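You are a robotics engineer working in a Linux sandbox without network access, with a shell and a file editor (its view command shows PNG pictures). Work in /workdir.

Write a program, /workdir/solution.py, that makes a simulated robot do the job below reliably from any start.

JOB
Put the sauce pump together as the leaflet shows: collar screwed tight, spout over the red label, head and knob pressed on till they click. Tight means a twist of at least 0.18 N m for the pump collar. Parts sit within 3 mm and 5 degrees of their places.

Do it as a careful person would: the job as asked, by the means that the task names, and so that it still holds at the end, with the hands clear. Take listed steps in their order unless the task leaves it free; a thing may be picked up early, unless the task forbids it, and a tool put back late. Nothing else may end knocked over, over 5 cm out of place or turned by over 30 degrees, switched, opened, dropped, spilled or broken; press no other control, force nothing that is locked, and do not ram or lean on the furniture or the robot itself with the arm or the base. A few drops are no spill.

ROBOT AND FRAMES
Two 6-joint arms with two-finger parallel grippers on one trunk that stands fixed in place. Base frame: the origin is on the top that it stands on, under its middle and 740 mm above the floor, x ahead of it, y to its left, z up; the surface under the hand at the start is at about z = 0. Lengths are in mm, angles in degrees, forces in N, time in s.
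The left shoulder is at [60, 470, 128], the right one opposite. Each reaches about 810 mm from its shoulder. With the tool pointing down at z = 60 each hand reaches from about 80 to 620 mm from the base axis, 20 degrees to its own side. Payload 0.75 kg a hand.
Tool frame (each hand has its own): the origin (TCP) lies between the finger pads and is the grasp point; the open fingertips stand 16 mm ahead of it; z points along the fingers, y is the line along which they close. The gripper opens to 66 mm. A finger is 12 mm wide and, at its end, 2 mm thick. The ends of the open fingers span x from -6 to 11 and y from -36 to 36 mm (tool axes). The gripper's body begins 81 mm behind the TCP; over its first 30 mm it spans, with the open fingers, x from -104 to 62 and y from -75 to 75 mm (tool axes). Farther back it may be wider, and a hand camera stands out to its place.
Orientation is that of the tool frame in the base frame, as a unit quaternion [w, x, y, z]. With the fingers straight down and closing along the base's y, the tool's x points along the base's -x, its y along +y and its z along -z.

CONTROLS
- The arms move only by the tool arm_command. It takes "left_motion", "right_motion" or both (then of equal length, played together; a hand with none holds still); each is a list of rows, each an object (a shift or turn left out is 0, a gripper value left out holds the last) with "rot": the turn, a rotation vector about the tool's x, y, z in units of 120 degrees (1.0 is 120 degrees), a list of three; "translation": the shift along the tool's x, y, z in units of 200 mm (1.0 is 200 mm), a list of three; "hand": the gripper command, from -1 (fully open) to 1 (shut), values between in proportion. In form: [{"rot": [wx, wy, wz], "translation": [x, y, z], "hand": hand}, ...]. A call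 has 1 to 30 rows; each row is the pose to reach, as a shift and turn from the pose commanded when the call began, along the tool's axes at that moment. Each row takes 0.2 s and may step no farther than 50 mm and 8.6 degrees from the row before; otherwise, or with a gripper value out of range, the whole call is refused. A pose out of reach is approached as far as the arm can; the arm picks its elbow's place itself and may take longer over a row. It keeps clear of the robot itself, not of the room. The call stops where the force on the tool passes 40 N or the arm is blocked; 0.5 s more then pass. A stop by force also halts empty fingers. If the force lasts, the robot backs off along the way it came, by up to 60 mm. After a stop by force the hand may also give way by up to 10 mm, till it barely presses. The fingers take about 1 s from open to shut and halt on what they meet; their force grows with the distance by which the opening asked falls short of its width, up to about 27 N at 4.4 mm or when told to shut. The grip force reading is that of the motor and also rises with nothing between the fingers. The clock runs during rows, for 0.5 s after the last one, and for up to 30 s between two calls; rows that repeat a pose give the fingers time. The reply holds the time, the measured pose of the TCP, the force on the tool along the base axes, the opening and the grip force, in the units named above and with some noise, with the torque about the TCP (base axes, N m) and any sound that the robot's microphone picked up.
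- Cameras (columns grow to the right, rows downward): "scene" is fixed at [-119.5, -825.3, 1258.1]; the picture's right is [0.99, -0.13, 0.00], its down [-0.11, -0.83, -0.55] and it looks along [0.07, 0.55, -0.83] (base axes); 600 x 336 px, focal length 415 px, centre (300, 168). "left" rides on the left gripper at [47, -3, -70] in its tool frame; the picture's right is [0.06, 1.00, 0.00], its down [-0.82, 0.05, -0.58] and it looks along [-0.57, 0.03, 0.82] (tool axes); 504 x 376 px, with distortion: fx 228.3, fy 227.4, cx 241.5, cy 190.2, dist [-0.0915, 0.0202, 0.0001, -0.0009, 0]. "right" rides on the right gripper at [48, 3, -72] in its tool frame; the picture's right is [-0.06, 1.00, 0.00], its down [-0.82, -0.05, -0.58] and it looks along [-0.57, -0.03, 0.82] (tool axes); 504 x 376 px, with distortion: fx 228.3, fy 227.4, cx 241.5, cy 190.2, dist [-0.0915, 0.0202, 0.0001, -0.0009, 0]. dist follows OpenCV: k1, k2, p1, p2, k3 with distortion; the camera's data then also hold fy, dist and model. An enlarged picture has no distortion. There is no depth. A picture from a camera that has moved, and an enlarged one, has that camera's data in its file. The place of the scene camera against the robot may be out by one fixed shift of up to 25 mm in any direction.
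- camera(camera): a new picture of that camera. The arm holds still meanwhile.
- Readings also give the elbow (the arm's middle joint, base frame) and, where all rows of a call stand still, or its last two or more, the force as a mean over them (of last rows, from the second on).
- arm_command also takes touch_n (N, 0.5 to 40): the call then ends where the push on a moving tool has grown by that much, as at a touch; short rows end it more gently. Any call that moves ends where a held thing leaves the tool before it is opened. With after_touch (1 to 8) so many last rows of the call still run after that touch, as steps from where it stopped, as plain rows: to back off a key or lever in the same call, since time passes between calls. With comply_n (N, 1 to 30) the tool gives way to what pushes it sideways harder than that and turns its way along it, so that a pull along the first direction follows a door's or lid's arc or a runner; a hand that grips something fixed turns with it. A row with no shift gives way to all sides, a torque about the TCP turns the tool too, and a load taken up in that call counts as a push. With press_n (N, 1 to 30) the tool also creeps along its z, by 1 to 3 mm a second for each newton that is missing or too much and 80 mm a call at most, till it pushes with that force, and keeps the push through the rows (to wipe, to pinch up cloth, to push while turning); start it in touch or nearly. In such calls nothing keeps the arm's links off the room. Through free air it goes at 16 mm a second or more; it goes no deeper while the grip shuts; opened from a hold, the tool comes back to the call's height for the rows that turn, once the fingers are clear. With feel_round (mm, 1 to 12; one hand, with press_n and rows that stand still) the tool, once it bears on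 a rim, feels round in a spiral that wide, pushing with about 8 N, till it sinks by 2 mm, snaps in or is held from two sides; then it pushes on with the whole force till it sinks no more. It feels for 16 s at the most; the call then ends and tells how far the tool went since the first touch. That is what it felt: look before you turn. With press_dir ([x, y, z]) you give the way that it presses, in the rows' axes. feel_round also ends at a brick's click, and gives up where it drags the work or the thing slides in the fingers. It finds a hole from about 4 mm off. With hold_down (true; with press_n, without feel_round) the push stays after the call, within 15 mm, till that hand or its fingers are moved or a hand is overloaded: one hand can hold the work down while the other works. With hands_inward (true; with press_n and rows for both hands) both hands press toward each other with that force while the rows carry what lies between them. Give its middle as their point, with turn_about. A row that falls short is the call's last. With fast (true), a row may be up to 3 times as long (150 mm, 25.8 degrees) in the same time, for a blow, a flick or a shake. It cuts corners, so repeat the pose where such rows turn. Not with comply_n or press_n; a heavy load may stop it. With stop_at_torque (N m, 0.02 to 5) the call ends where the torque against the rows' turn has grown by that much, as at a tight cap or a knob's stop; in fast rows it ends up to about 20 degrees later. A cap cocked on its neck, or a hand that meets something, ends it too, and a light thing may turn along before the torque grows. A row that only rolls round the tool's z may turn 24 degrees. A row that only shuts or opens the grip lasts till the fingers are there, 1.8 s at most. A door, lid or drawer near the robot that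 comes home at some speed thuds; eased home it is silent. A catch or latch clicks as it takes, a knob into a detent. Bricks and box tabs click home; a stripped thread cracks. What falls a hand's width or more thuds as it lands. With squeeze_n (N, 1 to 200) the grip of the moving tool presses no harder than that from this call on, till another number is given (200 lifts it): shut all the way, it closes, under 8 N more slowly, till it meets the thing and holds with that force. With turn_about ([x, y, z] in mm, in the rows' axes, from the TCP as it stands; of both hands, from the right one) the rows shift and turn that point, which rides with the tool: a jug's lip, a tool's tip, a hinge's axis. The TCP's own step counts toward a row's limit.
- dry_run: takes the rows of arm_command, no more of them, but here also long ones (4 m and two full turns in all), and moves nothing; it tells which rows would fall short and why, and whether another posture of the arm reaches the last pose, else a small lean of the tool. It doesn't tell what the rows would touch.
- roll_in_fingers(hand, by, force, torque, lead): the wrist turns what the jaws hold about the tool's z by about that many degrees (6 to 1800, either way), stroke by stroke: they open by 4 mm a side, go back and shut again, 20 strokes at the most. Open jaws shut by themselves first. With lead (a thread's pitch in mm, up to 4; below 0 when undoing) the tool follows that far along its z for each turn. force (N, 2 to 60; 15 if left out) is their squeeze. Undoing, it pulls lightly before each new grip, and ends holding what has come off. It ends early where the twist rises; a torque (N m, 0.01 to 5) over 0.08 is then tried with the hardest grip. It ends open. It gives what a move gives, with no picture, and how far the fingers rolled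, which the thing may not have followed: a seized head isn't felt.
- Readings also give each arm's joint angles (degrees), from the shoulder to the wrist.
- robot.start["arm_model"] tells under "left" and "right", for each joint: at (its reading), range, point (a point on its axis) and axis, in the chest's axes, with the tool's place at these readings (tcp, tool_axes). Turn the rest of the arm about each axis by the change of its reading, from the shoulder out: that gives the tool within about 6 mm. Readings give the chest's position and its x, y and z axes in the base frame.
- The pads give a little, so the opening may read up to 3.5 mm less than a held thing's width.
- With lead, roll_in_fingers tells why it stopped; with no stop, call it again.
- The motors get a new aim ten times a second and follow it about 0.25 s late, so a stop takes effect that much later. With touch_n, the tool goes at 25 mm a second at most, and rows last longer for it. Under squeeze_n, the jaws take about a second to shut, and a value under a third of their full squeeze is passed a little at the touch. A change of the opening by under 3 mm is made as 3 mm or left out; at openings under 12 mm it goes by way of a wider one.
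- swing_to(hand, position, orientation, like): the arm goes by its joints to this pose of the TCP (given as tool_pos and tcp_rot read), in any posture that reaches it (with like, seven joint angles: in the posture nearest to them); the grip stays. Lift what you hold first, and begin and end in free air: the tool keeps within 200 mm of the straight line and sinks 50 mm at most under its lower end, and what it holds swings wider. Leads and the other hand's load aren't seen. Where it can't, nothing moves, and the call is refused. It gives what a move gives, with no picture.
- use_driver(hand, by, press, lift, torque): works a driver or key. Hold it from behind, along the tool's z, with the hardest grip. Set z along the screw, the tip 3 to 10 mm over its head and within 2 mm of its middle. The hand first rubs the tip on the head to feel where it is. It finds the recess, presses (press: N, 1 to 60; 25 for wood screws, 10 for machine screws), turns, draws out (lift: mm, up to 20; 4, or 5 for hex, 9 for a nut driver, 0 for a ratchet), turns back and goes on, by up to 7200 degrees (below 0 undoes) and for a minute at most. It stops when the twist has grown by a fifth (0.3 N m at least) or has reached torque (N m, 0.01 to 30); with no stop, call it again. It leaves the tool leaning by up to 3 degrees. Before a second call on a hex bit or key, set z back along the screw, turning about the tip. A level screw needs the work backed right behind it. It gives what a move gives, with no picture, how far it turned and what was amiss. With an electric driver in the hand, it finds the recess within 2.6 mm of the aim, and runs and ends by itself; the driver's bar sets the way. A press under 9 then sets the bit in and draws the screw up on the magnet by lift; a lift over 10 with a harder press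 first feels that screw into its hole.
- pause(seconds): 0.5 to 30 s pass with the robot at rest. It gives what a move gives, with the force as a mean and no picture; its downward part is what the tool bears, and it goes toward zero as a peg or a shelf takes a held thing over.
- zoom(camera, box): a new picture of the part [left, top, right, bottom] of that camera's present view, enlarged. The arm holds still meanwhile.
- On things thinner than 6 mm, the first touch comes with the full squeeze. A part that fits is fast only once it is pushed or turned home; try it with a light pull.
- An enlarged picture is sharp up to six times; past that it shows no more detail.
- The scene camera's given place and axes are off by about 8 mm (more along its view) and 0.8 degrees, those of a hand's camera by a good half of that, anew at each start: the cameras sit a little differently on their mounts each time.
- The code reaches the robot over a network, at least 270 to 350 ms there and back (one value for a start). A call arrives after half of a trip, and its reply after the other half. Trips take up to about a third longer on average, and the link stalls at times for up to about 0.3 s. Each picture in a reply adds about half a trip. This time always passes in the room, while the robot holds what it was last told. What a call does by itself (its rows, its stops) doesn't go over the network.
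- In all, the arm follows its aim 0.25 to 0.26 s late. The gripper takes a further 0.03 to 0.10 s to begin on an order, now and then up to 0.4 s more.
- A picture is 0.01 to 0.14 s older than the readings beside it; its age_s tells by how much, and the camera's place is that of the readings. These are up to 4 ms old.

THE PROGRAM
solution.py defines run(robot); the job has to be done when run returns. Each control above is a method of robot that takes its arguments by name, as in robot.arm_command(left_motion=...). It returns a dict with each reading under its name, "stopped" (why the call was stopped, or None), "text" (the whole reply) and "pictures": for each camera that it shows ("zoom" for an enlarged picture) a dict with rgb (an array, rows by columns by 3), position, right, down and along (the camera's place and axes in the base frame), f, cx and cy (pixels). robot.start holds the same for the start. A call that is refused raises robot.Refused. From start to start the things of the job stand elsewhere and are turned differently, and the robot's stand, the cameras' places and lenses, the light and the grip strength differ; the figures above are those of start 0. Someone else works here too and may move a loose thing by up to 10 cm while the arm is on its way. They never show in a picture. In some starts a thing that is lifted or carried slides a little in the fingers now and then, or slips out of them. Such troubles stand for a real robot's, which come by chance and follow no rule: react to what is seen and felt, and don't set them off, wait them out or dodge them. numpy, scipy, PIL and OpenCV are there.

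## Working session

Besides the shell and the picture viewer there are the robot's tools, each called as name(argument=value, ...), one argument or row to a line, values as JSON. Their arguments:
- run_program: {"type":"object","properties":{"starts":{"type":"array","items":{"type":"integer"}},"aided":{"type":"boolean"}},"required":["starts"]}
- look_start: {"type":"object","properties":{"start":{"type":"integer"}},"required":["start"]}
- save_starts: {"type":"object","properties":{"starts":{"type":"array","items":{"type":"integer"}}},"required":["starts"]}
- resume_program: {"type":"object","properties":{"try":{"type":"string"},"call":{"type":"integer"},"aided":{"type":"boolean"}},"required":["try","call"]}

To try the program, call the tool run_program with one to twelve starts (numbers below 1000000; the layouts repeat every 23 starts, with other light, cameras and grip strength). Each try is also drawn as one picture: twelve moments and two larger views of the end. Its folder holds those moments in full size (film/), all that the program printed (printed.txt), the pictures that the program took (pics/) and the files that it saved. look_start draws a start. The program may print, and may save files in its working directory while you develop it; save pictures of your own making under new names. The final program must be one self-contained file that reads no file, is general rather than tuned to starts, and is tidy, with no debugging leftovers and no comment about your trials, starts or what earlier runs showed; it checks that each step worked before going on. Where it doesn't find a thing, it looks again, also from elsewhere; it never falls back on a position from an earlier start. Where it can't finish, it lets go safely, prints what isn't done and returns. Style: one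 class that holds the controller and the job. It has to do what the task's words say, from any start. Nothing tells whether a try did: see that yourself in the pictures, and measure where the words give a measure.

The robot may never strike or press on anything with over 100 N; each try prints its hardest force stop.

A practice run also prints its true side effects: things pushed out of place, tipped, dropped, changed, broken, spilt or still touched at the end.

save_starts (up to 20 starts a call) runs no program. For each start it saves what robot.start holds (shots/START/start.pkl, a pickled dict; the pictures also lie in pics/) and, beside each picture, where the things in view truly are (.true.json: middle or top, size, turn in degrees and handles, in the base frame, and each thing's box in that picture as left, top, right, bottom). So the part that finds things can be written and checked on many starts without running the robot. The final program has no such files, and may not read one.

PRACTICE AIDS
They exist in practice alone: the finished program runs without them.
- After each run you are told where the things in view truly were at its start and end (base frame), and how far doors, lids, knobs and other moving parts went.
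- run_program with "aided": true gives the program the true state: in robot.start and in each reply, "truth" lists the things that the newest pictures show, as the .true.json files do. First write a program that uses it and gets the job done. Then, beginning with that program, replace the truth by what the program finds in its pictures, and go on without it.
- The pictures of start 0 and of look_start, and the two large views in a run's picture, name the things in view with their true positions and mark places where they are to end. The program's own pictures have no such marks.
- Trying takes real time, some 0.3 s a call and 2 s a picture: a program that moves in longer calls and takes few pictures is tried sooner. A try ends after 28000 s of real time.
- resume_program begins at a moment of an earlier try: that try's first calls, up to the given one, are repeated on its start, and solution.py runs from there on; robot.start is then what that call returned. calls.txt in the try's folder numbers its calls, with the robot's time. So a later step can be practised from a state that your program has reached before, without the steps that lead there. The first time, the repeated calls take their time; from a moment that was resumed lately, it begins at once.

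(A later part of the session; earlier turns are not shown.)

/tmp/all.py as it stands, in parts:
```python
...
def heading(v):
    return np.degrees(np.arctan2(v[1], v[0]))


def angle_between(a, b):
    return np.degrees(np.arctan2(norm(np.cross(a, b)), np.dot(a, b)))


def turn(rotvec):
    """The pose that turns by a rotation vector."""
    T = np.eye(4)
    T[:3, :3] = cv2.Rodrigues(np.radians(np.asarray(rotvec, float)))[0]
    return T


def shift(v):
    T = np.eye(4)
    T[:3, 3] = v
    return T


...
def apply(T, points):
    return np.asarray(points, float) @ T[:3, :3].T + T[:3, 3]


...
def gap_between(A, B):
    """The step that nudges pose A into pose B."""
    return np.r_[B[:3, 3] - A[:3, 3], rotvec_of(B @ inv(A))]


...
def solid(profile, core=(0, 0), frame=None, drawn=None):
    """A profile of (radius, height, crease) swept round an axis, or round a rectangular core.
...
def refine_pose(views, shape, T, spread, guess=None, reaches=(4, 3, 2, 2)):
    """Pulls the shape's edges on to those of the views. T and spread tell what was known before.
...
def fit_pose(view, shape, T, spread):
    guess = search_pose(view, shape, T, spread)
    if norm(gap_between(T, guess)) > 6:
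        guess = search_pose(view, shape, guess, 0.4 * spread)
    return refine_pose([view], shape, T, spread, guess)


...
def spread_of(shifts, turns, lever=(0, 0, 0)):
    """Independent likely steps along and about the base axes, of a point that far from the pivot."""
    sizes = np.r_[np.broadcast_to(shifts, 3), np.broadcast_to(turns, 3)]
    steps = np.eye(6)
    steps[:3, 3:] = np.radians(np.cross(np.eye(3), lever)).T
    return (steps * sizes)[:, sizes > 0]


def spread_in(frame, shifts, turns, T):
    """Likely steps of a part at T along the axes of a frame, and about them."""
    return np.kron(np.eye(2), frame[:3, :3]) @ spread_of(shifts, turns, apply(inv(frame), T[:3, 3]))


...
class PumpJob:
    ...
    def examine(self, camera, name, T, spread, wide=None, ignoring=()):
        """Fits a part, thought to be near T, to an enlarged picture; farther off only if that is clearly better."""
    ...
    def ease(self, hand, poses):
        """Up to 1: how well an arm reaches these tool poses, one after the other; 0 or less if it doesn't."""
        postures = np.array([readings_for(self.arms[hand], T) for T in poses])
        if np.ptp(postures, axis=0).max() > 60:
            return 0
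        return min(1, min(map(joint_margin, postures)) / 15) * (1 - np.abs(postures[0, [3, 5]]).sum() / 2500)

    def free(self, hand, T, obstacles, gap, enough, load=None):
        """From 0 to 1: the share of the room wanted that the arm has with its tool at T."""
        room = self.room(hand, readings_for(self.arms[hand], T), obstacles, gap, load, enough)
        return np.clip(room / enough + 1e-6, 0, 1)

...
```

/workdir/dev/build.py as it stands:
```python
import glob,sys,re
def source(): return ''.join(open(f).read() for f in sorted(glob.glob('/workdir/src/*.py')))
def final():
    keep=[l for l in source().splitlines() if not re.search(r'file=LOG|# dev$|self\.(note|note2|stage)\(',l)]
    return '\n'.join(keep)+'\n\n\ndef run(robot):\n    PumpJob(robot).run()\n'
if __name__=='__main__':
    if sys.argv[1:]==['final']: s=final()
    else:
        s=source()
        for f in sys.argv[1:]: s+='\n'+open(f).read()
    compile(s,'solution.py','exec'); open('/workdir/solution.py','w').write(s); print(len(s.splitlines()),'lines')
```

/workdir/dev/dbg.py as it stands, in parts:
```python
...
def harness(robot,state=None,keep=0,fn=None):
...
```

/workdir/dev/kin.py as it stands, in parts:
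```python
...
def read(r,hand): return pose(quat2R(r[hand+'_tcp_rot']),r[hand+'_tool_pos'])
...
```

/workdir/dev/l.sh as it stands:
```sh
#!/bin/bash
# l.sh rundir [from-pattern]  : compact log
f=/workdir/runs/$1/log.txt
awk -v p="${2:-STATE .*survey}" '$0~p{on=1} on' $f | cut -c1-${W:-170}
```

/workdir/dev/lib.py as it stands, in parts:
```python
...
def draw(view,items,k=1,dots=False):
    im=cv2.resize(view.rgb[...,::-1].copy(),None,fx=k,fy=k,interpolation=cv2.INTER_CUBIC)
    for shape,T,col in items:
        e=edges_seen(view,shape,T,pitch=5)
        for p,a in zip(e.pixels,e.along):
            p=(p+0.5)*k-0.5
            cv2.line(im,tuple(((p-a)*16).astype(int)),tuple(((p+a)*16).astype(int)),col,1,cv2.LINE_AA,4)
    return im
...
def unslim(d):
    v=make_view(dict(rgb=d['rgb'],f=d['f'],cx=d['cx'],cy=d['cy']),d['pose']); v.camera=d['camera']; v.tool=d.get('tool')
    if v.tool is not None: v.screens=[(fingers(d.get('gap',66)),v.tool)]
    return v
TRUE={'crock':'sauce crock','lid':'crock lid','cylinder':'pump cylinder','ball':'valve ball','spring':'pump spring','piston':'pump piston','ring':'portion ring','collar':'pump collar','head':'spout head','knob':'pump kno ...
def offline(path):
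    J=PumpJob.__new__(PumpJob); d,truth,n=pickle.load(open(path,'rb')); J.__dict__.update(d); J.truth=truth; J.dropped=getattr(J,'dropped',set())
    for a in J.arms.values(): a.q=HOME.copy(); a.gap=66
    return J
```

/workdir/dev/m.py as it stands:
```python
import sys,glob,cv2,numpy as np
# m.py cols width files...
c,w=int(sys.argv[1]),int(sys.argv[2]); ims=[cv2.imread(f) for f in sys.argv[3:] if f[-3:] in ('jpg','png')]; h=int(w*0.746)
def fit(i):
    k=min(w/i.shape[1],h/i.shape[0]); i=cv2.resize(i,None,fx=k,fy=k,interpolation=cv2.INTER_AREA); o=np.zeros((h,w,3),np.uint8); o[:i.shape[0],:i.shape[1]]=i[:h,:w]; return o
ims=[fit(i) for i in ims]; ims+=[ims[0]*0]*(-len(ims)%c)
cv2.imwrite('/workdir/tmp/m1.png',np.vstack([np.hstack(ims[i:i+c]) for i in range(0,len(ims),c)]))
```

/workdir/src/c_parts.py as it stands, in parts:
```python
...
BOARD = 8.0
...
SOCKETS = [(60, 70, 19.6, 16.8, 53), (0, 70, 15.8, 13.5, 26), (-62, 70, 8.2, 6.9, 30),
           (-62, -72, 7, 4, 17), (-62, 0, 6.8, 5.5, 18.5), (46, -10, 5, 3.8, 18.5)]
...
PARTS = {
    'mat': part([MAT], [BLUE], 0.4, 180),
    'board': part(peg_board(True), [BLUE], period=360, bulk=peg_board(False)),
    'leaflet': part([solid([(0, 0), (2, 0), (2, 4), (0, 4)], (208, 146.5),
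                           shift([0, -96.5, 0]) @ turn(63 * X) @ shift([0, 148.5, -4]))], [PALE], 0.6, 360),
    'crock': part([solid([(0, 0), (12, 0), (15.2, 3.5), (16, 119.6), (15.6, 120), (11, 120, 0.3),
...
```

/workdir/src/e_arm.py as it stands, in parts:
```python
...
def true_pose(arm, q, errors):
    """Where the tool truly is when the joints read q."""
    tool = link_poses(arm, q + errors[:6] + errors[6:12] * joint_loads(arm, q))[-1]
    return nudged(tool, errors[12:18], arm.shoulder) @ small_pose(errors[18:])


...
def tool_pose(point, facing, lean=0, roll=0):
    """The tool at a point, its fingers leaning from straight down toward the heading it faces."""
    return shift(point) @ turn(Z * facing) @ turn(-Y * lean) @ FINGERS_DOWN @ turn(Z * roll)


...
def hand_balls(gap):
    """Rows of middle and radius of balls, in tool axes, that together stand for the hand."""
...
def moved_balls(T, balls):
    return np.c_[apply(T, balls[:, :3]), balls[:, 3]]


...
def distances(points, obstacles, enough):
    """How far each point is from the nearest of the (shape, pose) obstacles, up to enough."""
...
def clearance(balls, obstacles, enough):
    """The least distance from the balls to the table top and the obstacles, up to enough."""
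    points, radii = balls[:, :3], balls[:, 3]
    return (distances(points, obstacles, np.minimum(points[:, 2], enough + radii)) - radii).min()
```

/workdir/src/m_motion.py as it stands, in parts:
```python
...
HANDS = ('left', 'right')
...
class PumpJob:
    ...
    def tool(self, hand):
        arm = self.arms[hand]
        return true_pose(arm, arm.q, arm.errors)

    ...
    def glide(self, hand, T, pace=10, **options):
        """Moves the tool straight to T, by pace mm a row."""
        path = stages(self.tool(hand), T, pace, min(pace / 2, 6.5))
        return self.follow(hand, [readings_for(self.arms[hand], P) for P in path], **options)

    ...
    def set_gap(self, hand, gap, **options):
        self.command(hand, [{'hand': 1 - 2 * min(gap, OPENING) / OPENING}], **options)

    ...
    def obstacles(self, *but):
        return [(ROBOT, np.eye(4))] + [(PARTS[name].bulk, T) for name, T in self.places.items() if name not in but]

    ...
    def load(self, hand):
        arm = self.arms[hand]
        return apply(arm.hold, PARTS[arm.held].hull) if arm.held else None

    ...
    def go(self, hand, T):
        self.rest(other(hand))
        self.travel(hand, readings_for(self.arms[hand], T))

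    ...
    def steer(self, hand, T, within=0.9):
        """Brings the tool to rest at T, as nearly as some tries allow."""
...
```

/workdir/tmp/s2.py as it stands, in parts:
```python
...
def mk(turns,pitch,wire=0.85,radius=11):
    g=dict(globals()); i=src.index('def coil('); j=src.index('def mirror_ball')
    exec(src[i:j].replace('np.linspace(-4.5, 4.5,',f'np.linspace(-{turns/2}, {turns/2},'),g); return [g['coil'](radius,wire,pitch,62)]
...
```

```bash
cd /workdir && cat > tmp/g2.py <<'EOF'
import sys,time; sys.path.insert(0,'dev')
from lib import *
import glob
J=offline('runs/035_start57/state_609_trouble.pkl')
for st in ('609','624','636','655','678','693'):
    d=pickle.load(open(f'runs/035_start57/state_{st}_trouble.pkl','rb'))[0]
    J.places=d['places']; arm=d['arms']['left']; q=arm.q; gap=arm.gap
    T=true_pose(arm,q,arm.errors); hb=hand_balls(gap); b=moved_balls(T,hb); B=inv(J.places['board'])
    r=d['reply']; print(st,'F tool',T[:3,:3].T@r['left_ft_force'],'M tool',T[:3,:3].T@r['left_wrist_torque'],'y axis in board',(B@T)[:3,1],'z',(B@T)[:3,2])
    obs=[(f'{n}{k}',[p],P) for n,P in J.places.items() for k,p in enumerate(PARTS[n].bulk)]
    out=[]
    for n,s,P in obs:
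        dd=distances(b[:,:3],[(s,P)],80)-b[:,3]; k=dd.argmin()
        if dd[k]<16: out.append((n,round(float(dd[k]),1),hb[k].round(0).tolist()))
    print('   ',out)
EOF
python3 tmp/g2.py; ls runs/035_start57 runs/035_start57/film; ls runs/035_start57/pics | tail -12; sed -n 604,612p runs/035_start57/calls.txt | cut -c1-300
```

```text
609 F tool [ -2.58   4.66 -16.74] M tool [-0.37  0.    0.21] y axis in board [-0.05  1.   -0.03] z [ 0.26 -0.01 -0.97]
    [('board1', 9.5, [-9.0, 26.0, -4.0, 0.0]), ('board2', 4.3, [9.0, 26.0, 16.0, 0.0]), ('ring0', 9.3, [4.0, 24.0, 16.0, 0.0])]
624 F tool [ 0.46 -2.86 -6.17] M tool [-0.36  0.04  0.01] y axis in board [-0.05  1.   -0.03] z [ 0.27 -0.01 -0.96]
    [('board1', 8.1, [-9.0, 26.0, -4.0, 0.0]), ('board2', 6.0, [9.0, 26.0, 16.0, 0.0]), ('ring0', 9.0, [9.0, 24.0, 16.0, 0.0])]
636 F tool [-0.38 -0.58 -3.2 ] M tool [-0.08  0.06  0.08] y axis in board [-0.05  1.   -0.02] z [ 0.27 -0.01 -0.96]
    [('board1', 7.5, [-9.0, 26.0, -4.0, 0.0]), ('board2', 6.3, [9.0, 26.0, 16.0, 0.0]), ('ring0', 9.9, [4.0, 24.0, 16.0, 0.0])]
655 F tool [ -4.04   4.95 -20.91] M tool [-0.63  0.09  0.25] y axis in board [-0.05  1.   -0.03] z [ 0.26 -0.01 -0.96]
    [('board1', 5.1, [-9.0, 26.0, -4.0, 0.0]), ('board2', 8.6, [9.0, 26.0, 16.0, 0.0]), ('ring0', 10.0, [9.0, 24.0, 16.0, 0.0])]
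678 F tool [  4.89  -2.99 -25.24] M tool [0.85 0.32 0.25] y axis in board [ 0.31 -0.95  0.03] z [ 0.22  0.04 -0.97]
    [('board1', 7.7, [9.0, -24.0, 16.0, 0.0]), ('board2', 7.1, [-3.0, -28.0, 12.0, 0.0]), ('crock0', 9.5, [-78.0, 0.0, -112.0, 31.0]), ('lid0', 6.3, [-78.0, 0.0, -112.0, 31.0]), ('lid2', 15.3, [-78.0, 0.0, -112.0, 31.0]), ('ring0', 9.1, [-1.0, -24.0, 16.0, 0.0])]
693 F tool [ -0.01  -0.87 -20.98] M tool [0.51 0.05 0.08] y axis in board [ 0.32 -0.94  0.04] z [-0.03 -0.06 -1.  ]
    [('board1', 3.1, [13.0, -26.0, -8.0, 0.0]), ('board2', 9.0, [-1.0, -26.0, 16.0, 0.0]), ('ring0', 6.7, [9.0, -24.0, 16.0, 0.0])]
runs/035_start57:
calls.txt
film
film.png
fits
log.txt
pics
printed.txt
solution.py
state_123_survey.pkl
state_172_lid.pkl
state_224_cylinder.pkl
state_268_ball.pkl
state_308_spring.pkl
state_368_trouble.pkl
state_439_piston.pkl
state_555_collar.pkl
state_561_trouble.pkl
state_609_trouble.pkl
state_624_trouble.pkl
state_636_trouble.pkl
state_655_trouble.pkl
state_678_trouble.pkl
state_693_trouble.pkl
state_696_clear_away.pkl

runs/035_start57/film:
00_0s.png
01_39s.png
02_86s.png
03_124s.png
04_187s.png
05_295s.png
06_467s.png
07_648s.png
08_854s.png
09_1000s.png
10_1175s.png
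11_1319s.png
706_zoom.json
706_zoom.png
721_zoom.json
721_zoom.png
727_zoom.json
727_zoom.png
729_zoom.json
729_zoom.png
742_zoom.json
742_zoom.png
744_zoom.json
744_zoom.png
604 1159.5 s arm_command
605 1159.9 s zoom
606 1161.5 s arm_command
607 1164.5 s arm_command
608 1166.0 s arm_command
609 1171.2 s arm_command
610 1172.4 s arm_command
611 1174.5 s arm_command
612 1175.6 s arm_command
```

```bash
cd /workdir && cat > tmp/xf.py <<'EOF'
def probe(J):
    gap=20
    for tag,way in (('+x',X),('-x',-X),('+y',Y)):
        C=J.places['crock']; opts=[]
        for hand in HANDS:
            for wall,half in ((0,75),(90,56),(180,75),(270,56)):
                n=apply(turn(Z*(wall+heading(C[:3,0]))),X)
                R=tool_pose(0*Z,0); f=heading(-n)-heading(R[:3,:3]@way)
                T=tool_pose(C[:3,3]+n*(half+35)+Z*(120+16-54),f)
                e=J.ease(hand,[T,shift(80*Z)@T])
                if e>0: opts.append((e*J.free(hand,T,J.obstacles('crock'),gap,20),hand,wall,half,f))
        w,hand,wall,half,f=max(opts); P('PROBE',tag,round(w,2),hand,wall)
        def pose(depth,clear):
            C=J.places['crock']; n=apply(turn(Z*(wall+heading(C[:3,0]))),X)
            T=tool_pose(C[:3,3]+n*(half+70)+Z*(120+16-depth),f)
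            for _ in range(6):
                c=clearance(moved_balls(T,hand_balls(gap)),[(PARTS['crock'].shape,C)],100)
                T=shift(-n*(c-max(clear,1)))@T
            return shift(n*min(0,clear-1))@T
        J.go(hand,shift(40*Z)@pose(4,14)); J.set_gap(hand,gap)
        for depth in (4,14,24,34,44,54):
            J.glide(hand,pose(depth,14),5); J.steer(hand,pose(depth,14),1.5)
            T=pose(depth,-3); J.glide(hand,T,2,touching=True)
            c=clearance(moved_balls(J.tool(hand),hand_balls(gap)),[(PARTS['crock'].shape,J.places['crock'])],100)
            lag=gap_between(T,J.tool(hand)); F=J.reply[hand+'_ft_force']
            C=J.places['crock']; fit=J.examine('scene','crock',C,spread_of([2,2,.3],[.2,.2,1]))
            t=J.robot.truth['sauce crock']
            P('  depth',depth,'clear %.1f'%c,'lag',lag[:3].round(1),'F',F,'crock',t['centre'],t['yaw'],(fit.pose-C)[:2,3].round(1))
            J.glide(hand,pose(depth,14),5,touching=True)
        J.glide(hand,shift(40*Z)@pose(4,14))
def run(robot): harness(robot,state='/workdir/runs/035_start57/state_123_survey.pkl',fn=probe)
EOF
python3 dev/build.py dev/dbg.py tmp/xf.py
```

```text
2196 lines
```

resume_program(
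  try="035_start57",
  call=123,
  aided=true,
)

```text
start 57: the program ran to its end; ended at 554 s after 103 calls; force stops 0; side effects: none; picture: runs/036_start57/film.png
truly, at the start (base frame, mm): sauce crock middle [165.0, 71.0, 60.0], turned 40.0 degrees; crock lid middle [-144.0, -184.0, 23.0], turned 46.0 degrees; pump cylinder middle [382.0, 362.0, 64.0], turned -32.0 degrees; valve ball middle [318.0, 132.0, 23.0], turned 45.0 degrees; pump spring middle [100.0, 243.0, 31.0], turned 116.0 degrees; pump piston middle [42.0, 290.0, 43.0], turned 104.0 degrees; portion ring middle [348.0, 157.0, 15.0], turned -40.0 degrees; pump collar middle [12.0, -218.0, 21.0], turned -114.0 degrees; spout head middle [372.0, 233.0, 28.0], turned 45.0 degrees; pump knob middle [-106.0, -336.0, 17.0], turned -153.0 degrees; glass cloth middle [432.0, 489.0, 24.0], its own corners [[409.0, 392.0, 13.0], [349.0, 513.0, 1.0], [442.0, 507.0, 58.0], [584.0, 455.0, 2.0]], 25% lying open; blue peg board middle [311.0, 226.0, 27.0], turned 45.0 degrees
truly, at the end (base frame, mm): sauce crock middle [166.0, 69.0, 60.0], turned 41.0 degrees; crock lid middle [-144.0, -184.0, 23.0], turned 46.0 degrees; pump cylinder middle [382.0, 362.0, 64.0], turned -32.0 degrees; valve ball middle [318.0, 132.0, 23.0], turned 45.0 degrees; pump spring middle [100.0, 243.0, 31.0], turned 116.0 degrees; pump piston middle [42.0, 290.0, 43.0], turned 104.0 degrees; portion ring middle [348.0, 157.0, 15.0], turned -40.0 degrees; pump collar middle [12.0, -218.0, 21.0], turned -114.0 degrees; spout head middle [372.0, 233.0, 28.0], turned 45.0 degrees; pump knob middle [-106.0, -336.0, 17.0], turned -153.0 degrees; blue peg board middle [311.0, 226.0, 27.0], turned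 45.0 degrees; glass cloth middle [432.0, 489.0, 24.0], its own corners [[409.0, 392.0, 13.0], [349.0, 513.0, 1.0], [442.0, 507.0, 58.0], [584.0, 455.0, 2.0]], 25% lying open; blue lid board middle [-114.0, -213.0, 8.0], turned 46.0 degrees
```

```bash
cd /workdir && grep -E "PROBE|depth|CRASH|Error" runs/036_start57/log.txt | cut -c1-170
```

```text
PROBE +x 0.99 left 270
  depth 4 clear -0.4 lag [ 2.3 -1.5 -0.8] F [1.4, -2.1, -2.8] crock [165.0, 71.0, 60.0] 40.0 [ 0.4 -0. ]
  depth 14 clear -0.1 lag [ 3.  -1.2 -1.4] F [2.3, -8.0, 0.8] crock [164.0, 72.0, 60.0] 40.0 [0.3 0.3]
  depth 24 clear -0.7 lag [ 2.4 -1.1 -2.2] F [3.0, -7.1, 0.2] crock [164.0, 72.0, 60.0] 40.0 [0.1 0.6]
  depth 34 clear -0.6 lag [ 3.5 -0.4 -1.6] F [5.0, -10.1, 2.0] crock [164.0, 72.0, 60.0] 40.0 [-0.1  0.8]
  depth 44 clear -0.7 lag [ 2.7 -0.9 -2.3] F [2.7, -7.8, 0.8] crock [164.0, 72.0, 60.0] 40.0 [-0.1  0.9]
  depth 54 clear -0.5 lag [ 3.4 -0.1  0.3] F [1.1, -1.0, -0.3] crock [164.0, 73.0, 60.0] 41.0 [-0.6  1.6]
PROBE -x 0.98 left 90
  depth 4 clear 2.0 lag [-4.4  1.8  1.3] F [-3.2, 6.9, -0.1] crock [164.0, 71.0, 60.0] 41.0 [-0.1  0.4]
  depth 14 clear 0.3 lag [-3.8  1.3  0.8] F [-2.5, 3.6, -1.0] crock [165.0, 69.0, 60.0] 41.0 [ 0.8 -1.6]
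  depth 24 clear 0.8 lag [-2.3  2.2  0.9] F [-1.5, 5.7, -1.7] crock [165.0, 69.0, 60.0] 41.0 [ 0.8 -1.6]
  depth 34 clear 0.6 lag [-3.3  2.1  1.3] F [-1.8, 4.8, -0.6] crock [165.0, 69.0, 60.0] 41.0 [ 0.8 -1.5]
  depth 44 clear 0.6 lag [-2.5  2.8  0.2] F [-2.4, 7.1, -1.3] crock [165.0, 69.0, 60.0] 41.0 [ 0.8 -1.6]
  depth 54 clear -0.7 lag [-3.1  0.6  0.3] F [-1.7, 3.9, -0.2] crock [166.0, 68.0, 60.0] 40.0 [ 1.6 -2.9]
PROBE +y 0.99 right 270
  depth 4 clear 2.4 lag [ 2.8 -3.5  1.6] F [-1.7, -7.3, -1.2] crock [166.0, 69.0, 60.0] 40.0 [ 1.6 -2.6]
  depth 14 clear 2.1 lag [ 2.7 -3.8  2.9] F [-1.6, -7.2, -1.4] crock [166.0, 69.0, 60.0] 40.0 [ 1.6 -2.6]
  depth 24 clear 2.1 lag [ 2.1 -2.5  4.2] F [-1.9, -6.9, -1.6] crock [166.0, 69.0, 60.0] 40.0 [ 1.6 -2.6]
  depth 34 clear 1.7 lag [ 4.2 -2.7  1.9] F [1.8, 0.7, 0.0] crock [166.0, 69.0, 60.0] 41.0 [ 1.6 -2.5]
  depth 44 clear 1.9 lag [ 2.9 -2.6  2.1] F [1.5, -0.3, 0.7] crock [166.0, 69.0, 60.0] 41.0 [ 1.6 -2.6]
  depth 54 clear 0.6 lag [ 2.8 -2.1  2.4] F [-2.1, -8.4, -2.9] crock [166.0, 69.0, 60.0] 41.0 [ 1.6 -2.4]
```

```bash
cd /workdir && cat > tmp/g3.py <<'EOF'
import sys,time; sys.path.insert(0,'dev')
from lib import *
ims=[]
for k,f in enumerate(['0605_120_ring','0689_131_ring','0674_129_ring','0595_118_ring']):
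    d,name,T,pose,poses,t=pickle.load(open(f'runs/035_start57/fits/{f}.pkl','rb')); v=unslim(d)
    im=draw(v,[(PARTS['board'].shape,poses['board'],(0,255,0)),(PARTS['head'].shape,poses['head'],(0,0,255))]); cv2.imwrite(f'tmp/o{k}.png',im)
EOF
python3 tmp/g3.py && python3 dev/m.py 2 620 tmp/o0.png tmp/o1.png tmp/o2.png tmp/o3.png
```

```text
(no output)
```

View /workdir/tmp/m1.png

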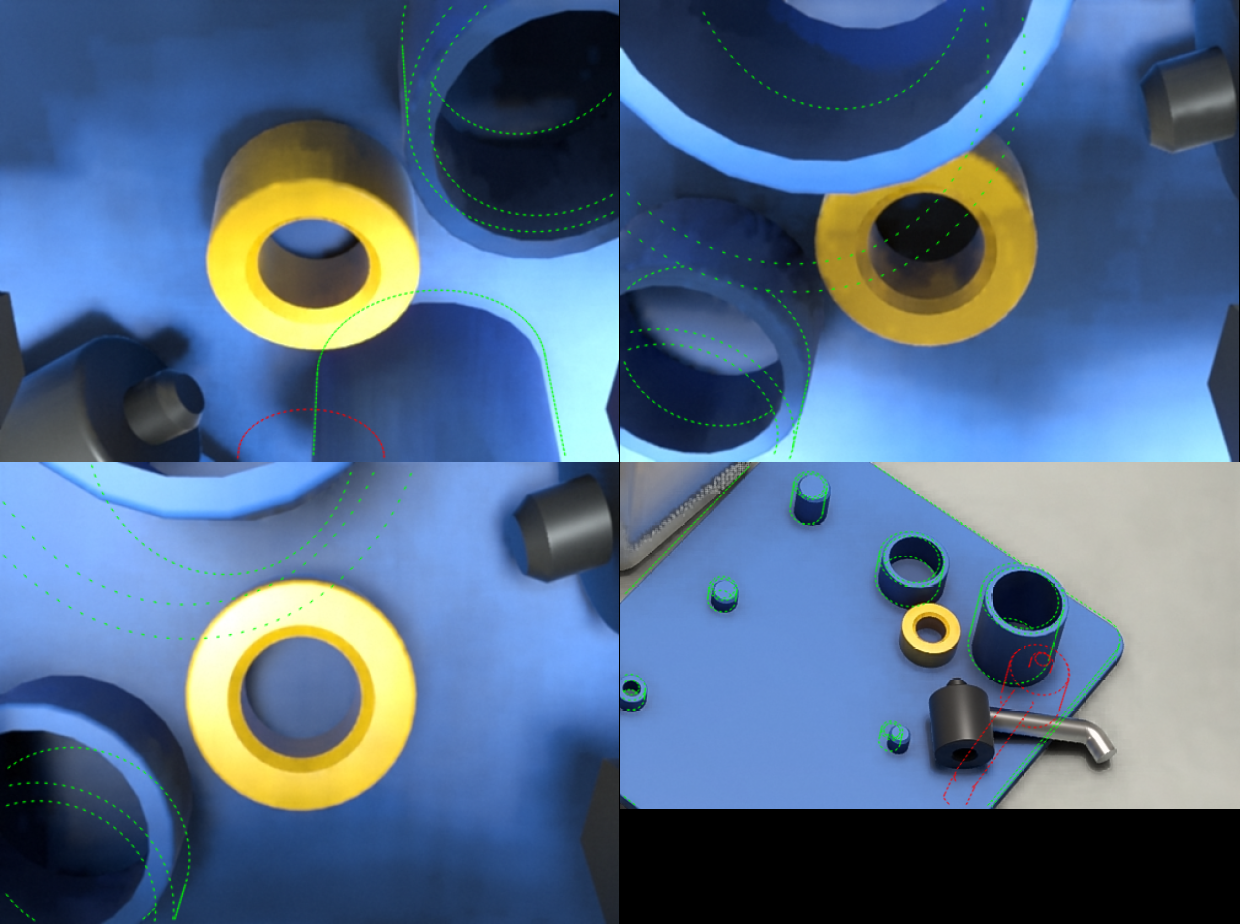

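```bash
cd /workdir && cat > tmp/xf.py <<'EOF'
def probe(J):
    hand='left'; B=J.places['board']
    def at(x,y,z,f=0): return B@tool_pose(np.array([x,y,z]),f)@shift([-3.7,0,-16])
    f=max((0,180),key=lambda f:J.ease(hand,[at(27,70,30,f)]))
    J.go(hand,at(27,70,80,f)); J.set_gap(hand,66)
    fit=J.examine(hand,'board',B,spread_of([2,2,.7],[.2,.2,1])); B=fit.pose
    J.set_gap(hand,0)
    for x,y,z0,z1 in ((0,55.5,45,20),(0,50,45,15),(27,70,66,10),(24,70,66,10),(60,88.2,70,47),(60,93,70,40),(-62,70,48,24),(-62,90,30,2)):
        J.glide(hand,at(x,y,75,f)); J.glide(hand,at(x,y,z0,f)); J.steer(hand,at(x,y,z0,f),1.2)
        for z in np.arange(z0-4,z1-4,-4):
            T=at(x,y,z,f); J.glide(hand,T,2,touching=True); lag=gap_between(T,J.tool(hand))
            if lag[2]>6: break
        tip=apply(inv(B)@J.tool(hand),np.array([3.7,0,16]))
        P('PROBE',x,y,'cmd',z,'tip',tip.round(1),'clear %.1f'%clearance(moved_balls(J.tool(hand),hand_balls(0)),[(PARTS['board'].bulk,B)],100),'F',J.reply[hand+'_ft_force'])
        J.glide(hand,at(x,y,75,f),touching=True)
def run(robot): harness(robot,state='/workdir/runs/035_start57/state_123_survey.pkl',fn=probe,keep=1)
EOF
python3 dev/build.py dev/dbg.py tmp/xf.py
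```

```text
2181 lines
```

resume_program(
  try="035_start57",
  call=123,
  aided=true,
)

```text
start 57: the program ran to its end; ended at 495 s after 99 calls; force stops 0; side effects: none; picture: runs/037_start57/film.png
truly, at the start (base frame, mm): sauce crock middle [165.0, 71.0, 60.0], turned 40.0 degrees; crock lid middle [-144.0, -184.0, 23.0], turned 46.0 degrees; pump cylinder middle [382.0, 362.0, 64.0], turned -32.0 degrees; valve ball middle [318.0, 132.0, 23.0], turned 45.0 degrees; pump spring middle [100.0, 243.0, 31.0], turned 116.0 degrees; pump piston middle [42.0, 290.0, 43.0], turned 104.0 degrees; portion ring middle [348.0, 157.0, 15.0], turned -40.0 degrees; pump collar middle [12.0, -218.0, 21.0], turned -114.0 degrees; spout head middle [372.0, 233.0, 28.0], turned 45.0 degrees; pump knob middle [-106.0, -336.0, 17.0], turned -153.0 degrees; glass cloth middle [432.0, 489.0, 24.0], its own corners [[409.0, 392.0, 13.0], [349.0, 513.0, 1.0], [442.0, 507.0, 58.0], [584.0, 455.0, 2.0]], 25% lying open; blue peg board middle [311.0, 226.0, 27.0], turned 45.0 degrees
truly, at the end (base frame, mm): sauce crock middle [165.0, 71.0, 60.0], turned 40.0 degrees; crock lid middle [-144.0, -184.0, 23.0], turned 46.0 degrees; pump cylinder middle [382.0, 362.0, 64.0], turned -32.0 degrees; valve ball middle [322.0, 130.0, 23.0], turned 44.0 degrees; pump spring middle [100.0, 243.0, 31.0], turned 116.0 degrees; pump piston middle [42.0, 290.0, 43.0], turned 104.0 degrees; portion ring middle [352.0, 155.0, 15.0], turned -41.0 degrees; pump collar middle [12.0, -218.0, 21.0], turned -114.0 degrees; spout head middle [378.0, 231.0, 28.0], turned 44.0 degrees; pump knob middle [-106.0, -336.0, 17.0], turned -153.0 degrees; blue peg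 board middle [317.0, 225.0, 27.0], turned 44.0 degrees; glass cloth middle [432.0, 489.0, 24.0], its own corners [[409.0, 392.0, 13.0], [349.0, 513.0, 1.0], [442.0, 507.0, 58.0], [584.0, 455.0, 2.0]], 25% lying open
```

```bash
cd /workdir && grep -E "PROBE|depth|CRASH|Error|fit" runs/037_start57/log.txt | cut -c1-170; grep -n "head" runs/035_start57/log.txt | head
```

```text
  fit 128 board left 0.74/0.74 204 moved [ 0.   0.7 -0.3 -0.1  0.  -0. ] tilt 0.1 vs truth [-4.1  2.  -0.8] 0
PROBE 0 55.5 cmd 17 tip [-0.9 51.6 19.1] clear -1.2 F [-1.5, 1.4, 1.1]
PROBE 0 50 cmd 13 tip [ 0.  50.6 12.4] clear -1.9 F [-1.6, 0.4, -1.9]
PROBE 27 70 cmd 10 tip [27.3 68.  18.8] clear -2.3 F [-7.8, 2.9, 21.2]
PROBE 24 70 cmd 22 tip [23.5 68.4 28.7] clear 3.1 F [-5.3, 3.4, 20.1]
PROBE 60 88.2 cmd 46 tip [59.6 84.5 54.8] clear 1.7 F [-5.4, 4.0, 20.9]
PROBE 60 93 cmd 38 tip [59.6 92.7 39.5] clear -2.5 F [-5.0, 1.4, 0.6]
PROBE -62 70 cmd 24 tip [-62.8  64.6  30.6] clear 0.6 F [-2.2, 3.7, 17.7]
PROBE -62 90 cmd 2 tip [-62.3  87.7   8.4] clear -1.2 F [-3.9, 5.2, 18.2]
61:  fit 100 head scene 0.88/0.49 160 moved [ 0.1  0.4 -0.  -0.  -0.  -0.1] tilt 0.0 vs truth [-3.2  0.5 -0.4] 0
62:  fit 101 head scene 0.36/0.31 137 moved [-0.9 -0.4  0.1  0.  -0.  -0.9] tilt 0.0 vs truth [-359.9   69.3   -8.3] 0
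63:  fit 102 head scene 0.46/0.36 161 moved [ 0.5  0.3 -0.   0.  -0.   0.7] tilt 0.0 vs truth [-15.3  51.8  -0.4] 0
64:  fit 103 head scene 0.50/0.28 158 moved [ 0.4 -0.7 -0.1  0.  -0.   0.1] tilt 0.0 vs truth [-54.9  29.7  -0.4] 0
65:  fit 104 head scene 0.22/0.17 150 moved [ 1.3  0.2 -0.1  0.   0.   2.1] tilt 90.0 vs truth [-8.6 48.9 -9.6] 0
66:  fit 105 head scene 0.18/0.18 160 moved [-0.5  1.3  0.1 -0.   0.  -1.2] tilt 0.0 vs truth [ 68.3 197.3  -8.3] 0
67:  fit 106 head scene 0.20/0.10 159 moved [ 1.3  1.3 -0.  -0.  -0.  -1.5] tilt 90.0 vs truth [-40.1  -4.   -9.6] 0
68:  fit 107 head scene 0.16/0.10 162 moved [ 0.5  1.7  0.  -0.   0.  -1.4] tilt 90.0 vs truth [-34.8  -4.9  -9.5] 0
79:  fit 123 head left 0.80/0.80 262 moved [-0.1 -0.2 -0.4 -0.  -0.1 -0.1] tilt 0.1 vs truth [-3.3  0.3 -0.7] 0
91:  ERR head [372.0, 233.0, 28.0] 0 [ 2.8 -0.9 -0.7] 0
```

```bash
cd /workdir && cat > tmp/g4.py <<'EOF'
import sys,time; sys.path.insert(0,'dev')
from lib import *
f=glob.glob('runs/037_start57/fits/*board.pkl')[0]
d,name,T,pose,poses,t=pickle.load(open(f,'rb')); v=unslim(d)
cv2.imwrite('tmp/o0.png',draw(v,[(PARTS['board'].shape,pose,(0,255,0))],2))
for f in sorted(glob.glob('runs/035_start57/state_*')):
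    d,truth,n=pickle.load(open(f,'rb')); print(n,[ (truth[TRUE[k]]['centre'],truth[TRUE[k]]['tilt']) for k in ('head','ring','board')])
EOF
python3 tmp/g4.py | sort -n | head -10
```

```text
123 [([372.0, 233.0, 28.0], 0), ([348.0, 157.0, 15.0], 0), ([311.0, 226.0, 27.0], 0)]
172 [([372.0, 233.0, 28.0], 0), ([348.0, 157.0, 15.0], 0), ([311.0, 226.0, 27.0], 0)]
224 [([372.0, 233.0, 28.0], 0), ([348.0, 157.0, 15.0], 0), ([311.0, 226.0, 27.0], 0)]
268 [([364.0, 244.0, 16.0], 90), ([311.0, 212.0, 15.0], 0), ([322.0, 160.0, 27.0], 0)]
308 [([364.0, 244.0, 16.0], 90), ([311.0, 212.0, 15.0], 0), ([322.0, 160.0, 27.0], 0)]
368 [([364.0, 244.0, 16.0], 90), ([311.0, 212.0, 15.0], 0), ([322.0, 160.0, 27.0], 0)]
439 [([364.0, 244.0, 16.0], 90), ([311.0, 212.0, 15.0], 0), ([322.0, 160.0, 27.0], 0)]
555 [([367.0, 245.0, 16.0], 90), ([313.0, 213.0, 15.0], 0), ([324.0, 161.0, 27.0], 0)]
561 [([367.0, 245.0, 16.0], 90), ([313.0, 213.0, 15.0], 0), ([324.0, 161.0, 27.0], 0)]
609 [([369.0, 244.0, 16.0], 90), ([316.0, 212.0, 15.0], 0), ([326.0, 160.0, 27.0], 0)]
```

View /workdir/tmp/o0.png

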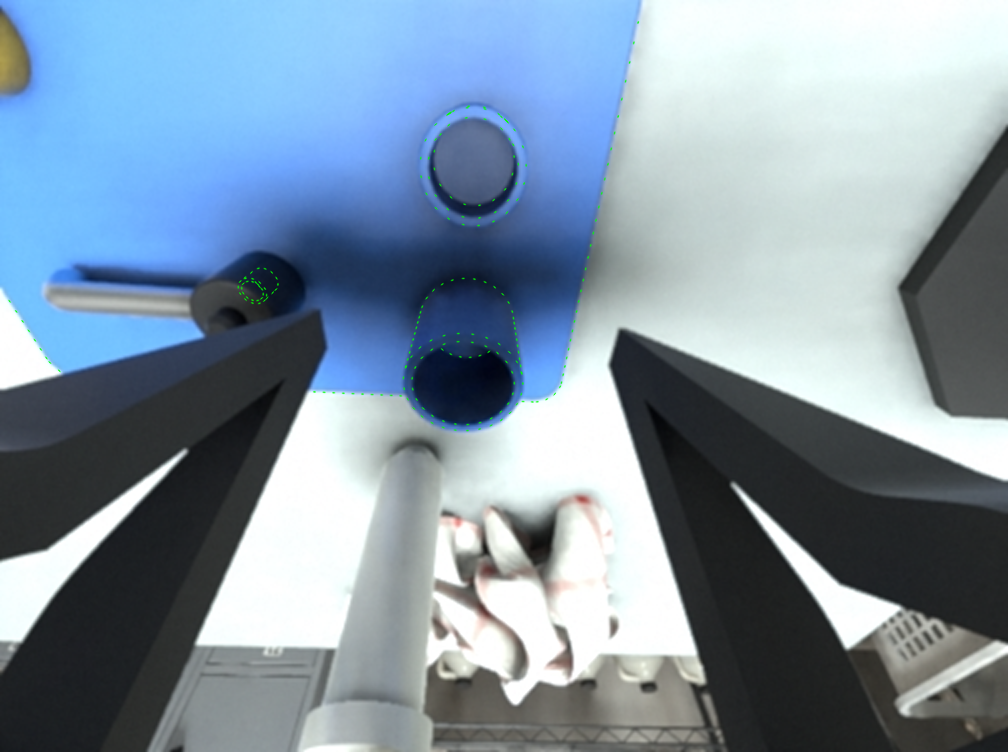

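```bash
cd /workdir && W=170 dev/l.sh 035_start57 "STATE .*cylinder" | head -24; grep -n MOVED runs/035_start57/log.txt; ls runs/035_start57/fits | grep -E "^02[2-6].*jpg"; python3 dev/m.py 3 500 $(ls runs/035_start57/fits/02[2-5]*ball.jpg | head -6)
```

```text
STATE 224_cylinder call 224
  TRUE cylinder ([164.0, 73.0, 87.0], [23.0, 151.0], -142.0, 0)
  TRUE crock ([165.0, 71.0, 60.0], [0.0, 120.0], 40.0, 0)
grip ball left (0, 10, 0) 35 0.97 
  fit 230 ball left 0.44/0.44 112 moved [  0.9   1.1  -2.9  19.8 -18.   -0.1] tilt 26.8 vs truth [-3.6  1.1 -2.9] 0
grip ball left (-15, 10, 0) 35 0.87 
  fit 236 ball left 0.47/0.47 100 moved [ 0.2  1.3 -0.1 -0.   0.  -0. ] tilt 26.8 vs truth [-3.4  2.4 -3. ] 0
  fit 238 ball left 0.51/0.51 126 moved [ 0.2  0.2 -0.   0.  -0.  -0. ] tilt 26.8 vs truth [-3.1  2.5 -3. ] 0
  steer left 2 [1.2]
  steer left 1.5 [0.5]
at grip [-0.41 -0.17 -0.52  0.41  0.05 -0.08]
gap 14.2 15 33.0
  fit 243 ball left 0.34/0.34 168 moved [-1.8 -2.   4.4 -0.   0.   0. ] tilt 26.8 vs truth [-5.2  1.3  0.7] 9
  fit 247 ball left 0.40/0.40 166 moved [ 0.  -0.3  0.  -0.  -0.  -0. ] tilt 0.6 vs truth [-4.9  2.9  1.3] 26
  fit 248 cylinder left 0.90/0.90 138 moved [-1.4 -0.  -0.  -0.  -0.1 -0. ] tilt 0.1 vs truth [-5.3  2.4 -0. ] 0
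  fit 251 ball left 0.45/0.45 168 moved [-0.   0.1  0.1 -0.   0.   0. ] tilt 0.3 vs truth [-5.   3.4  0.7] 27
  steer left 0.9 [1.3, 1.2, 0.4]
  fit 255 ball left 0.39/0.39 168 moved [ 0.   0.   0.1 -0.  -0.   0. ] tilt 0.1 vs truth [-5.2  2.7  1. ] 27
  steer left 1.2 [1.0]
  st h124 257 lag [ 0.3 -0.8  0.9 -0.3 -0.2  0.1] F [2.1, -6.8, 2.3] M [0.09, -0.01, 0.03] gap 13.0  []
  fit 258 ball left 0.32/0.32 168 moved [-0.   0.   1.5  0.   0.   0. ] tilt 0.3 vs truth [-5.1  2.6  2.4] 26
  fit 267 cylinder left 0.83/0.83 136 moved [ 0.4 -0.4 -0.3 -0.  -0.  -0. ] tilt 0.0 vs truth [-5.   2.  -0.3] 0
  fit 268 ball left 0.35/0.07 96 moved [-0.  -0.4  0.8  0.   0.   0. ] tilt 0.0 vs truth [-5.   1.6  0.8] 25
cpu 139 mem 398
266:MOVED board [ 10.98 -66.72   0.     0.     0.    -3.33]
0223_055_lid.jpg
0224_056_cylinder.jpg
0230_057_ball.jpg
0236_058_ball.jpg
0238_059_ball.jpg
0243_060_ball.jpg
0247_061_ball.jpg
0248_062_cylinder.jpg
0251_063_ball.jpg
0255_064_ball.jpg
0258_065_ball.jpg
0267_066_cylinder.jpg
0268_067_ball.jpg
```

View /workdir/tmp/m1.png

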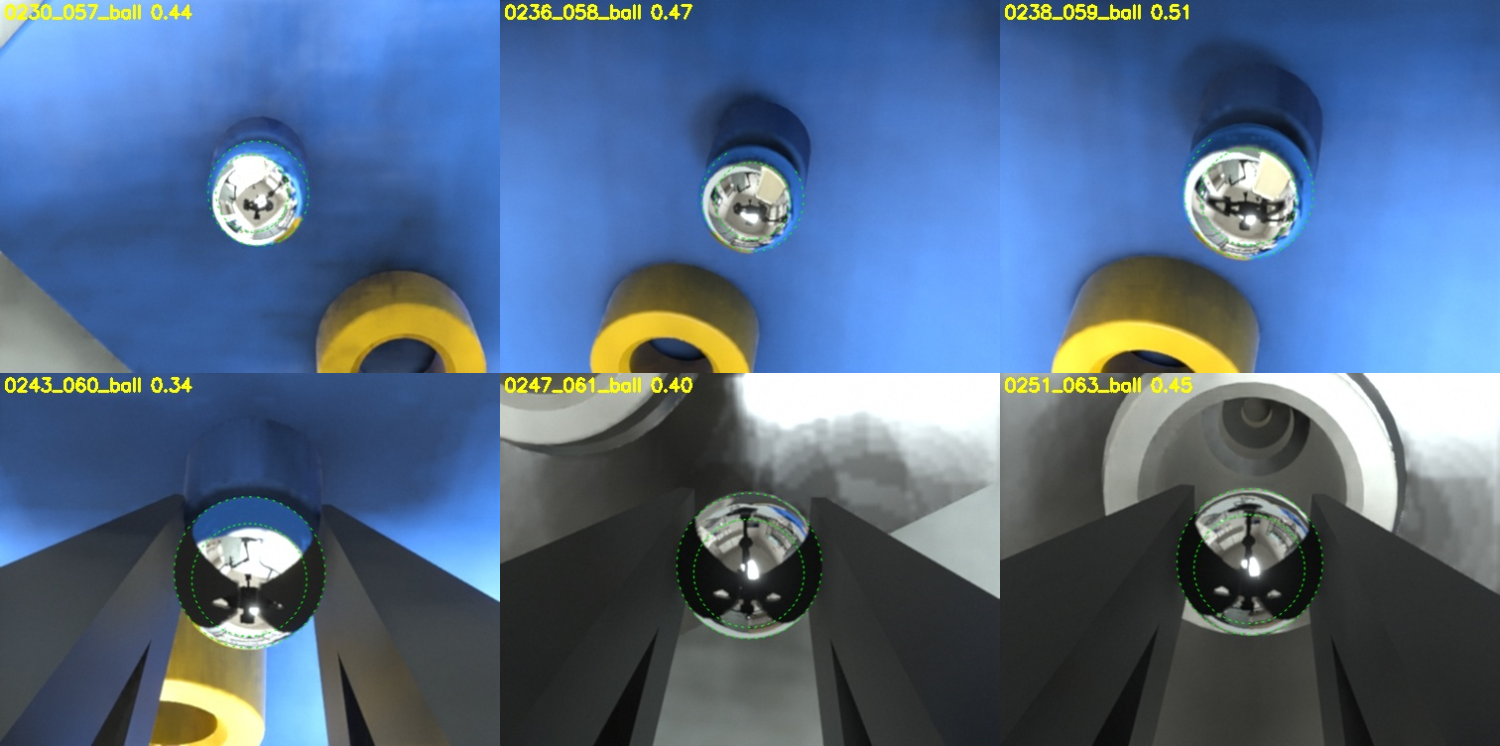

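```bash
cd /workdir && cat > tmp/g5.py <<'EOF'
import sys,time; sys.path.insert(0,'dev')
from lib import *
base=[list(s) for s in SOCKETS]
for f in ['035_start57/fits/0595_118_ring','035_start57/fits/0566_107_board','035_start57/fits/0603_119_ring']+[g[5:-4] for g in glob.glob('runs/037_start57/fits/*board.pkl')]:
    d,name,T,pose,poses,t=pickle.load(open(f'runs/{f}.pkl','rb')); v=unslim(d)
    B=fit_pose(v,PARTS['board'].shape,poses['board'],spread_of([3,3,.3],[.1,.1,1])).pose
    for k in (0,1,2,3,4):
        x,y,o,i,h=base[k]; r=[]
        for dh in range(-3,7):
            sh=[solid([(i,BOARD),(o,BOARD,0.3),(o,h+dh,0.5),(i,h+dh,0.5)],frame=shift([x,y,0]))]
            r.append(refine_pose([v],sh,B,spread_of([.7,.7,0.01],0)).seen)
        if max(r)>0.3: print(f[-14:],k,h,np.round(r,2),h+np.argmax(r)-3)
EOF
python3 tmp/g5.py; grep -h -A8 "^grip ball" runs/03[45]*/log.txt | grep -E "^gap|fit.*ball" | awk '/fit/{l=$0} /gap/{print $2, l}' | sed 's/moved.*tilt/tilt/' | cut -c1-110
```

```text
/0595_118_ring 0 53 [0.65 0.58 0.59 0.77 0.84 0.82 0.75 0.6  0.6  0.62] 54
/0595_118_ring 1 26 [0.49 0.55 0.53 0.51 0.69 0.73 0.69 0.61 0.55 0.52] 28
/0595_118_ring 2 30 [0.67 0.73 0.8  0.82 0.75 0.69 0.63 0.58 0.55 0.52] 30
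/0595_118_ring 3 17 [0.4  0.53 0.67 0.7  0.67 0.58 0.49 0.52 0.53 0.5 ] 17
/0595_118_ring 4 18.5 [0.54 0.61 0.62 0.59 0.48 0.46 0.42 0.41 0.39 0.38] 17.5
0566_107_board 0 53 [0.67 0.66 0.67 0.68 0.72 0.72 0.69 0.66 0.62 0.6 ] 55
0566_107_board 1 26 [0.57 0.6  0.6  0.57 0.54 0.53 0.52 0.51 0.49 0.46] 25
0566_107_board 2 30 [0.54 0.62 0.67 0.68 0.66 0.63 0.59 0.56 0.51 0.49] 30
0566_107_board 3 17 [0.5  0.49 0.51 0.52 0.54 0.54 0.51 0.5  0.46 0.38] 18
0566_107_board 4 18.5 [0.48 0.52 0.55 0.56 0.55 0.52 0.53 0.49 0.44 0.41] 18.5
/0603_119_ring 0 53 [0.61 0.61 0.61 0.61 0.61 0.61 0.61 0.61 0.61 0.61] 57
/0603_119_ring 1 26 [0.19 0.25 0.35 0.37 0.38 0.36 0.16 0.15 0.13 0.13] 27
0128_001_board 0 53 [0.47 0.47 0.55 0.59 0.58 0.52 0.45 0.4  0.37 0.37] 53
0128_001_board 1 26 [0.8  0.83 0.85 0.85 0.83 0.8  0.75 0.71 0.67 0.65] 25
13.3   fit 238 ball left 0.59/0.59 136 tilt 0.1 vs truth [2.4 2.1 0. ] 0
13.3   fit 334 ball left 0.59/0.59 144 tilt 16.0 vs truth [ 1.7  0.8 -0.7] 155
14.8   fit 298 ball right 0.58/0.58 141 tilt 21.4 vs truth [-3.5  5.2 -1.6] 0
13.2   fit 321 ball left 0.60/0.60 152 tilt 0.1 vs truth [-1.5  2.7 -0.4] 0
13.3   fit 285 ball left 0.62/0.62 152 tilt 0.1 vs truth [-0.7  0.2  0.2] 0
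13.2   fit 255 ball left 0.47/0.47 144 tilt 5.5 vs truth [-0.3  1.1  0.1] 0
14.0   fit 228 ball left 0.49/0.49 152 tilt 0.1 vs truth [-1.2  0.2  0.8] 0
13.2   fit 281 ball right 0.56/0.56 144 tilt 16.5 vs truth [2.2 0.2 1.5] 0
13.3   fit 298 ball left 0.58/0.58 152 tilt 0.1 vs truth [-4.3 -0.1 -0.2] 0
14.2   fit 238 ball left 0.51/0.51 126 tilt 26.8 vs truth [-3.1  2.5 -3. ] 0
13.3   fit 216 ball left 0.63/0.63 152 tilt 2.0 vs truth [-5.5  2.4 -0.3] 175
13.1   fit 199 ball left 0.58/0.58 152 tilt 6.3 vs truth [ 1.4 -2.1  0.4] 0
13.2   fit 283 ball right 0.63/0.63 152 tilt 0.0 vs truth [-0.5  1.2 -0.9] 0
13.4   fit 220 ball left 0.60/0.60 152 tilt 0.1 vs truth [ 0.3 -2.9  0.1] 0
13.3   fit 243 ball left 0.68/0.68 144 tilt 9.1 vs truth [ 1.6 -0.7 -0.2] 0
13.2   fit 232 ball left 0.63/0.63 144 tilt 5.8 vs truth [-0.1 -1.7  0.4] 0
13.2   fit 244 ball left 0.70/0.70 152 tilt 16.0 vs truth [2.3 2.3 0.7] 0
13.3   fit 335 ball right 0.56/0.56 152 tilt 0.1 vs truth [-4.5  4.7  0.3] 0
```

```bash
cd /workdir && cat tmp/s2.py; ls runs/03[45]*/fits/*spring.pkl | wc -l; nproc
```

```text
import sys,time; sys.path.insert(0,'dev')
import build
src=build.source()
from lib import *
def mk(turns,pitch,wire=0.85,radius=11):
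    g=dict(globals()); i=src.index('def coil('); j=src.index('def mirror_ball')
    exec(src[i:j].replace('np.linspace(-4.5, 4.5,',f'np.linspace(-{turns/2}, {turns/2},'),g); return [g['coil'](radius,wire,pitch,62)]
items=[]
for f in sorted(glob.glob('runs/03[45]*/fits/*spring.pkl')):
    d,name,T,pose,poses,t=pickle.load(open(f,'rb'))
    if d['camera']=='scene' or not t or t['tilt']>4: continue
    m=apply(pose,Z*31)-t['centre']
    if norm(m)>10 or abs(t['centre'][2]-90)<1: continue
    items.append((f,d,shift(-Z*m[2])@pose,t))
items=items[::4]; print(len(items))
for label,shape,ph in (('old',mk(9,7.6),90),('old30',mk(9,7.6),30),('8 30',mk(8,7.6),30),('8b 30',mk(8,7.5),30),('8.5',mk(8.5,7.6),30)):
    out=[]; t0=time.time()
    for f,d,T,t in items:
        v=unslim(d); fr=shift(apply(T,Z*54))
        fit=max((fit_pose(v,shape,T@turn(Z*p),spread_in(fr,[1,1,2],[2,2,1],T)) for p in range(0,360,ph)),key=lambda x:x.seen)
        out.append((fit.seen,apply(fit.pose,Z*31)[2]-t['centre'][2],angle_between(Z,fit.pose[:3,2])-t['tilt']))
    out=np.array(out); print(label,out.mean(0),out.std(0),round((time.time()-t0)/len(items),1))
283
2
```

```bash
cd /workdir && cat > tmp/s3.py <<'EOF'
exec(open('tmp/s2.py').read().split('for label')[0].replace('items[::4]','items[::3]'))
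import os
opts={'0':[('11 .85',mk(9,7.6)),('10.8 .85',mk(9,7.6,.85,10.8)),('11 .7',mk(9,7.6,.7,11)),('10.6 .85',mk(9,7.6,.85,10.6))],
      '1':[('8: 11 .85',mk(8,7.6)),('8: 10.8 .85',mk(8,7.6,.85,10.8)),('8: 11 .75',mk(8,7.55,.75,11)),('8: 10.9 .8',mk(8,7.5,.8,10.9))]}[sys.argv[1]]
for label,shape in opts:
    out=[]; t0=time.time()
    for f,d,T,t in items:
        v=unslim(d); fr=shift(apply(T,Z*54))
        fit=max((fit_pose(v,shape,T@turn(Z*p),spread_in(fr,[1,1,2],[2,2,1],T)) for p in range(0,360,90)),key=lambda x:x.seen)
        out.append((fit.seen,apply(fit.pose,Z*31)[2]-t['centre'][2],angle_between(Z,fit.pose[:3,2])-t['tilt']))
    out=np.array(out); print(label,out.mean(0),out.std(0),round((time.time()-t0)/len(items),1))
EOF
(timeout 500 python3 tmp/s3.py 0 > tmp/s3a.txt &  timeout 500 python3 tmp/s3.py 1 > tmp/s3b.txt; wait); cat tmp/s3a.txt tmp/s3b.txt
```

```text
40
11 .85 [ 0.54 -0.8   0.6 ] [0.1  0.82 1.35] 0.6
10.8 .85 [ 0.53 -0.35  0.58] [0.1  0.88 1.3 ] 0.6
11 .7 [ 0.53 -0.35  0.58] [0.1  0.8  1.38] 0.5
10.6 .85 [0.51 0.03 0.43] [0.09 1.18 1.24] 0.5
40
8: 11 .85 [ 0.54 -0.86  0.49] [0.1  0.73 1.33] 0.6
8: 10.8 .85 [ 0.53 -0.3   0.51] [0.1  0.95 1.34] 0.6
8: 11 .75 [ 0.53 -0.63  0.48] [0.1  0.78 1.35] 0.5
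8: 10.9 .8 [ 0.53 -0.49  0.48] [0.1  0.79 1.33] 0.5
```

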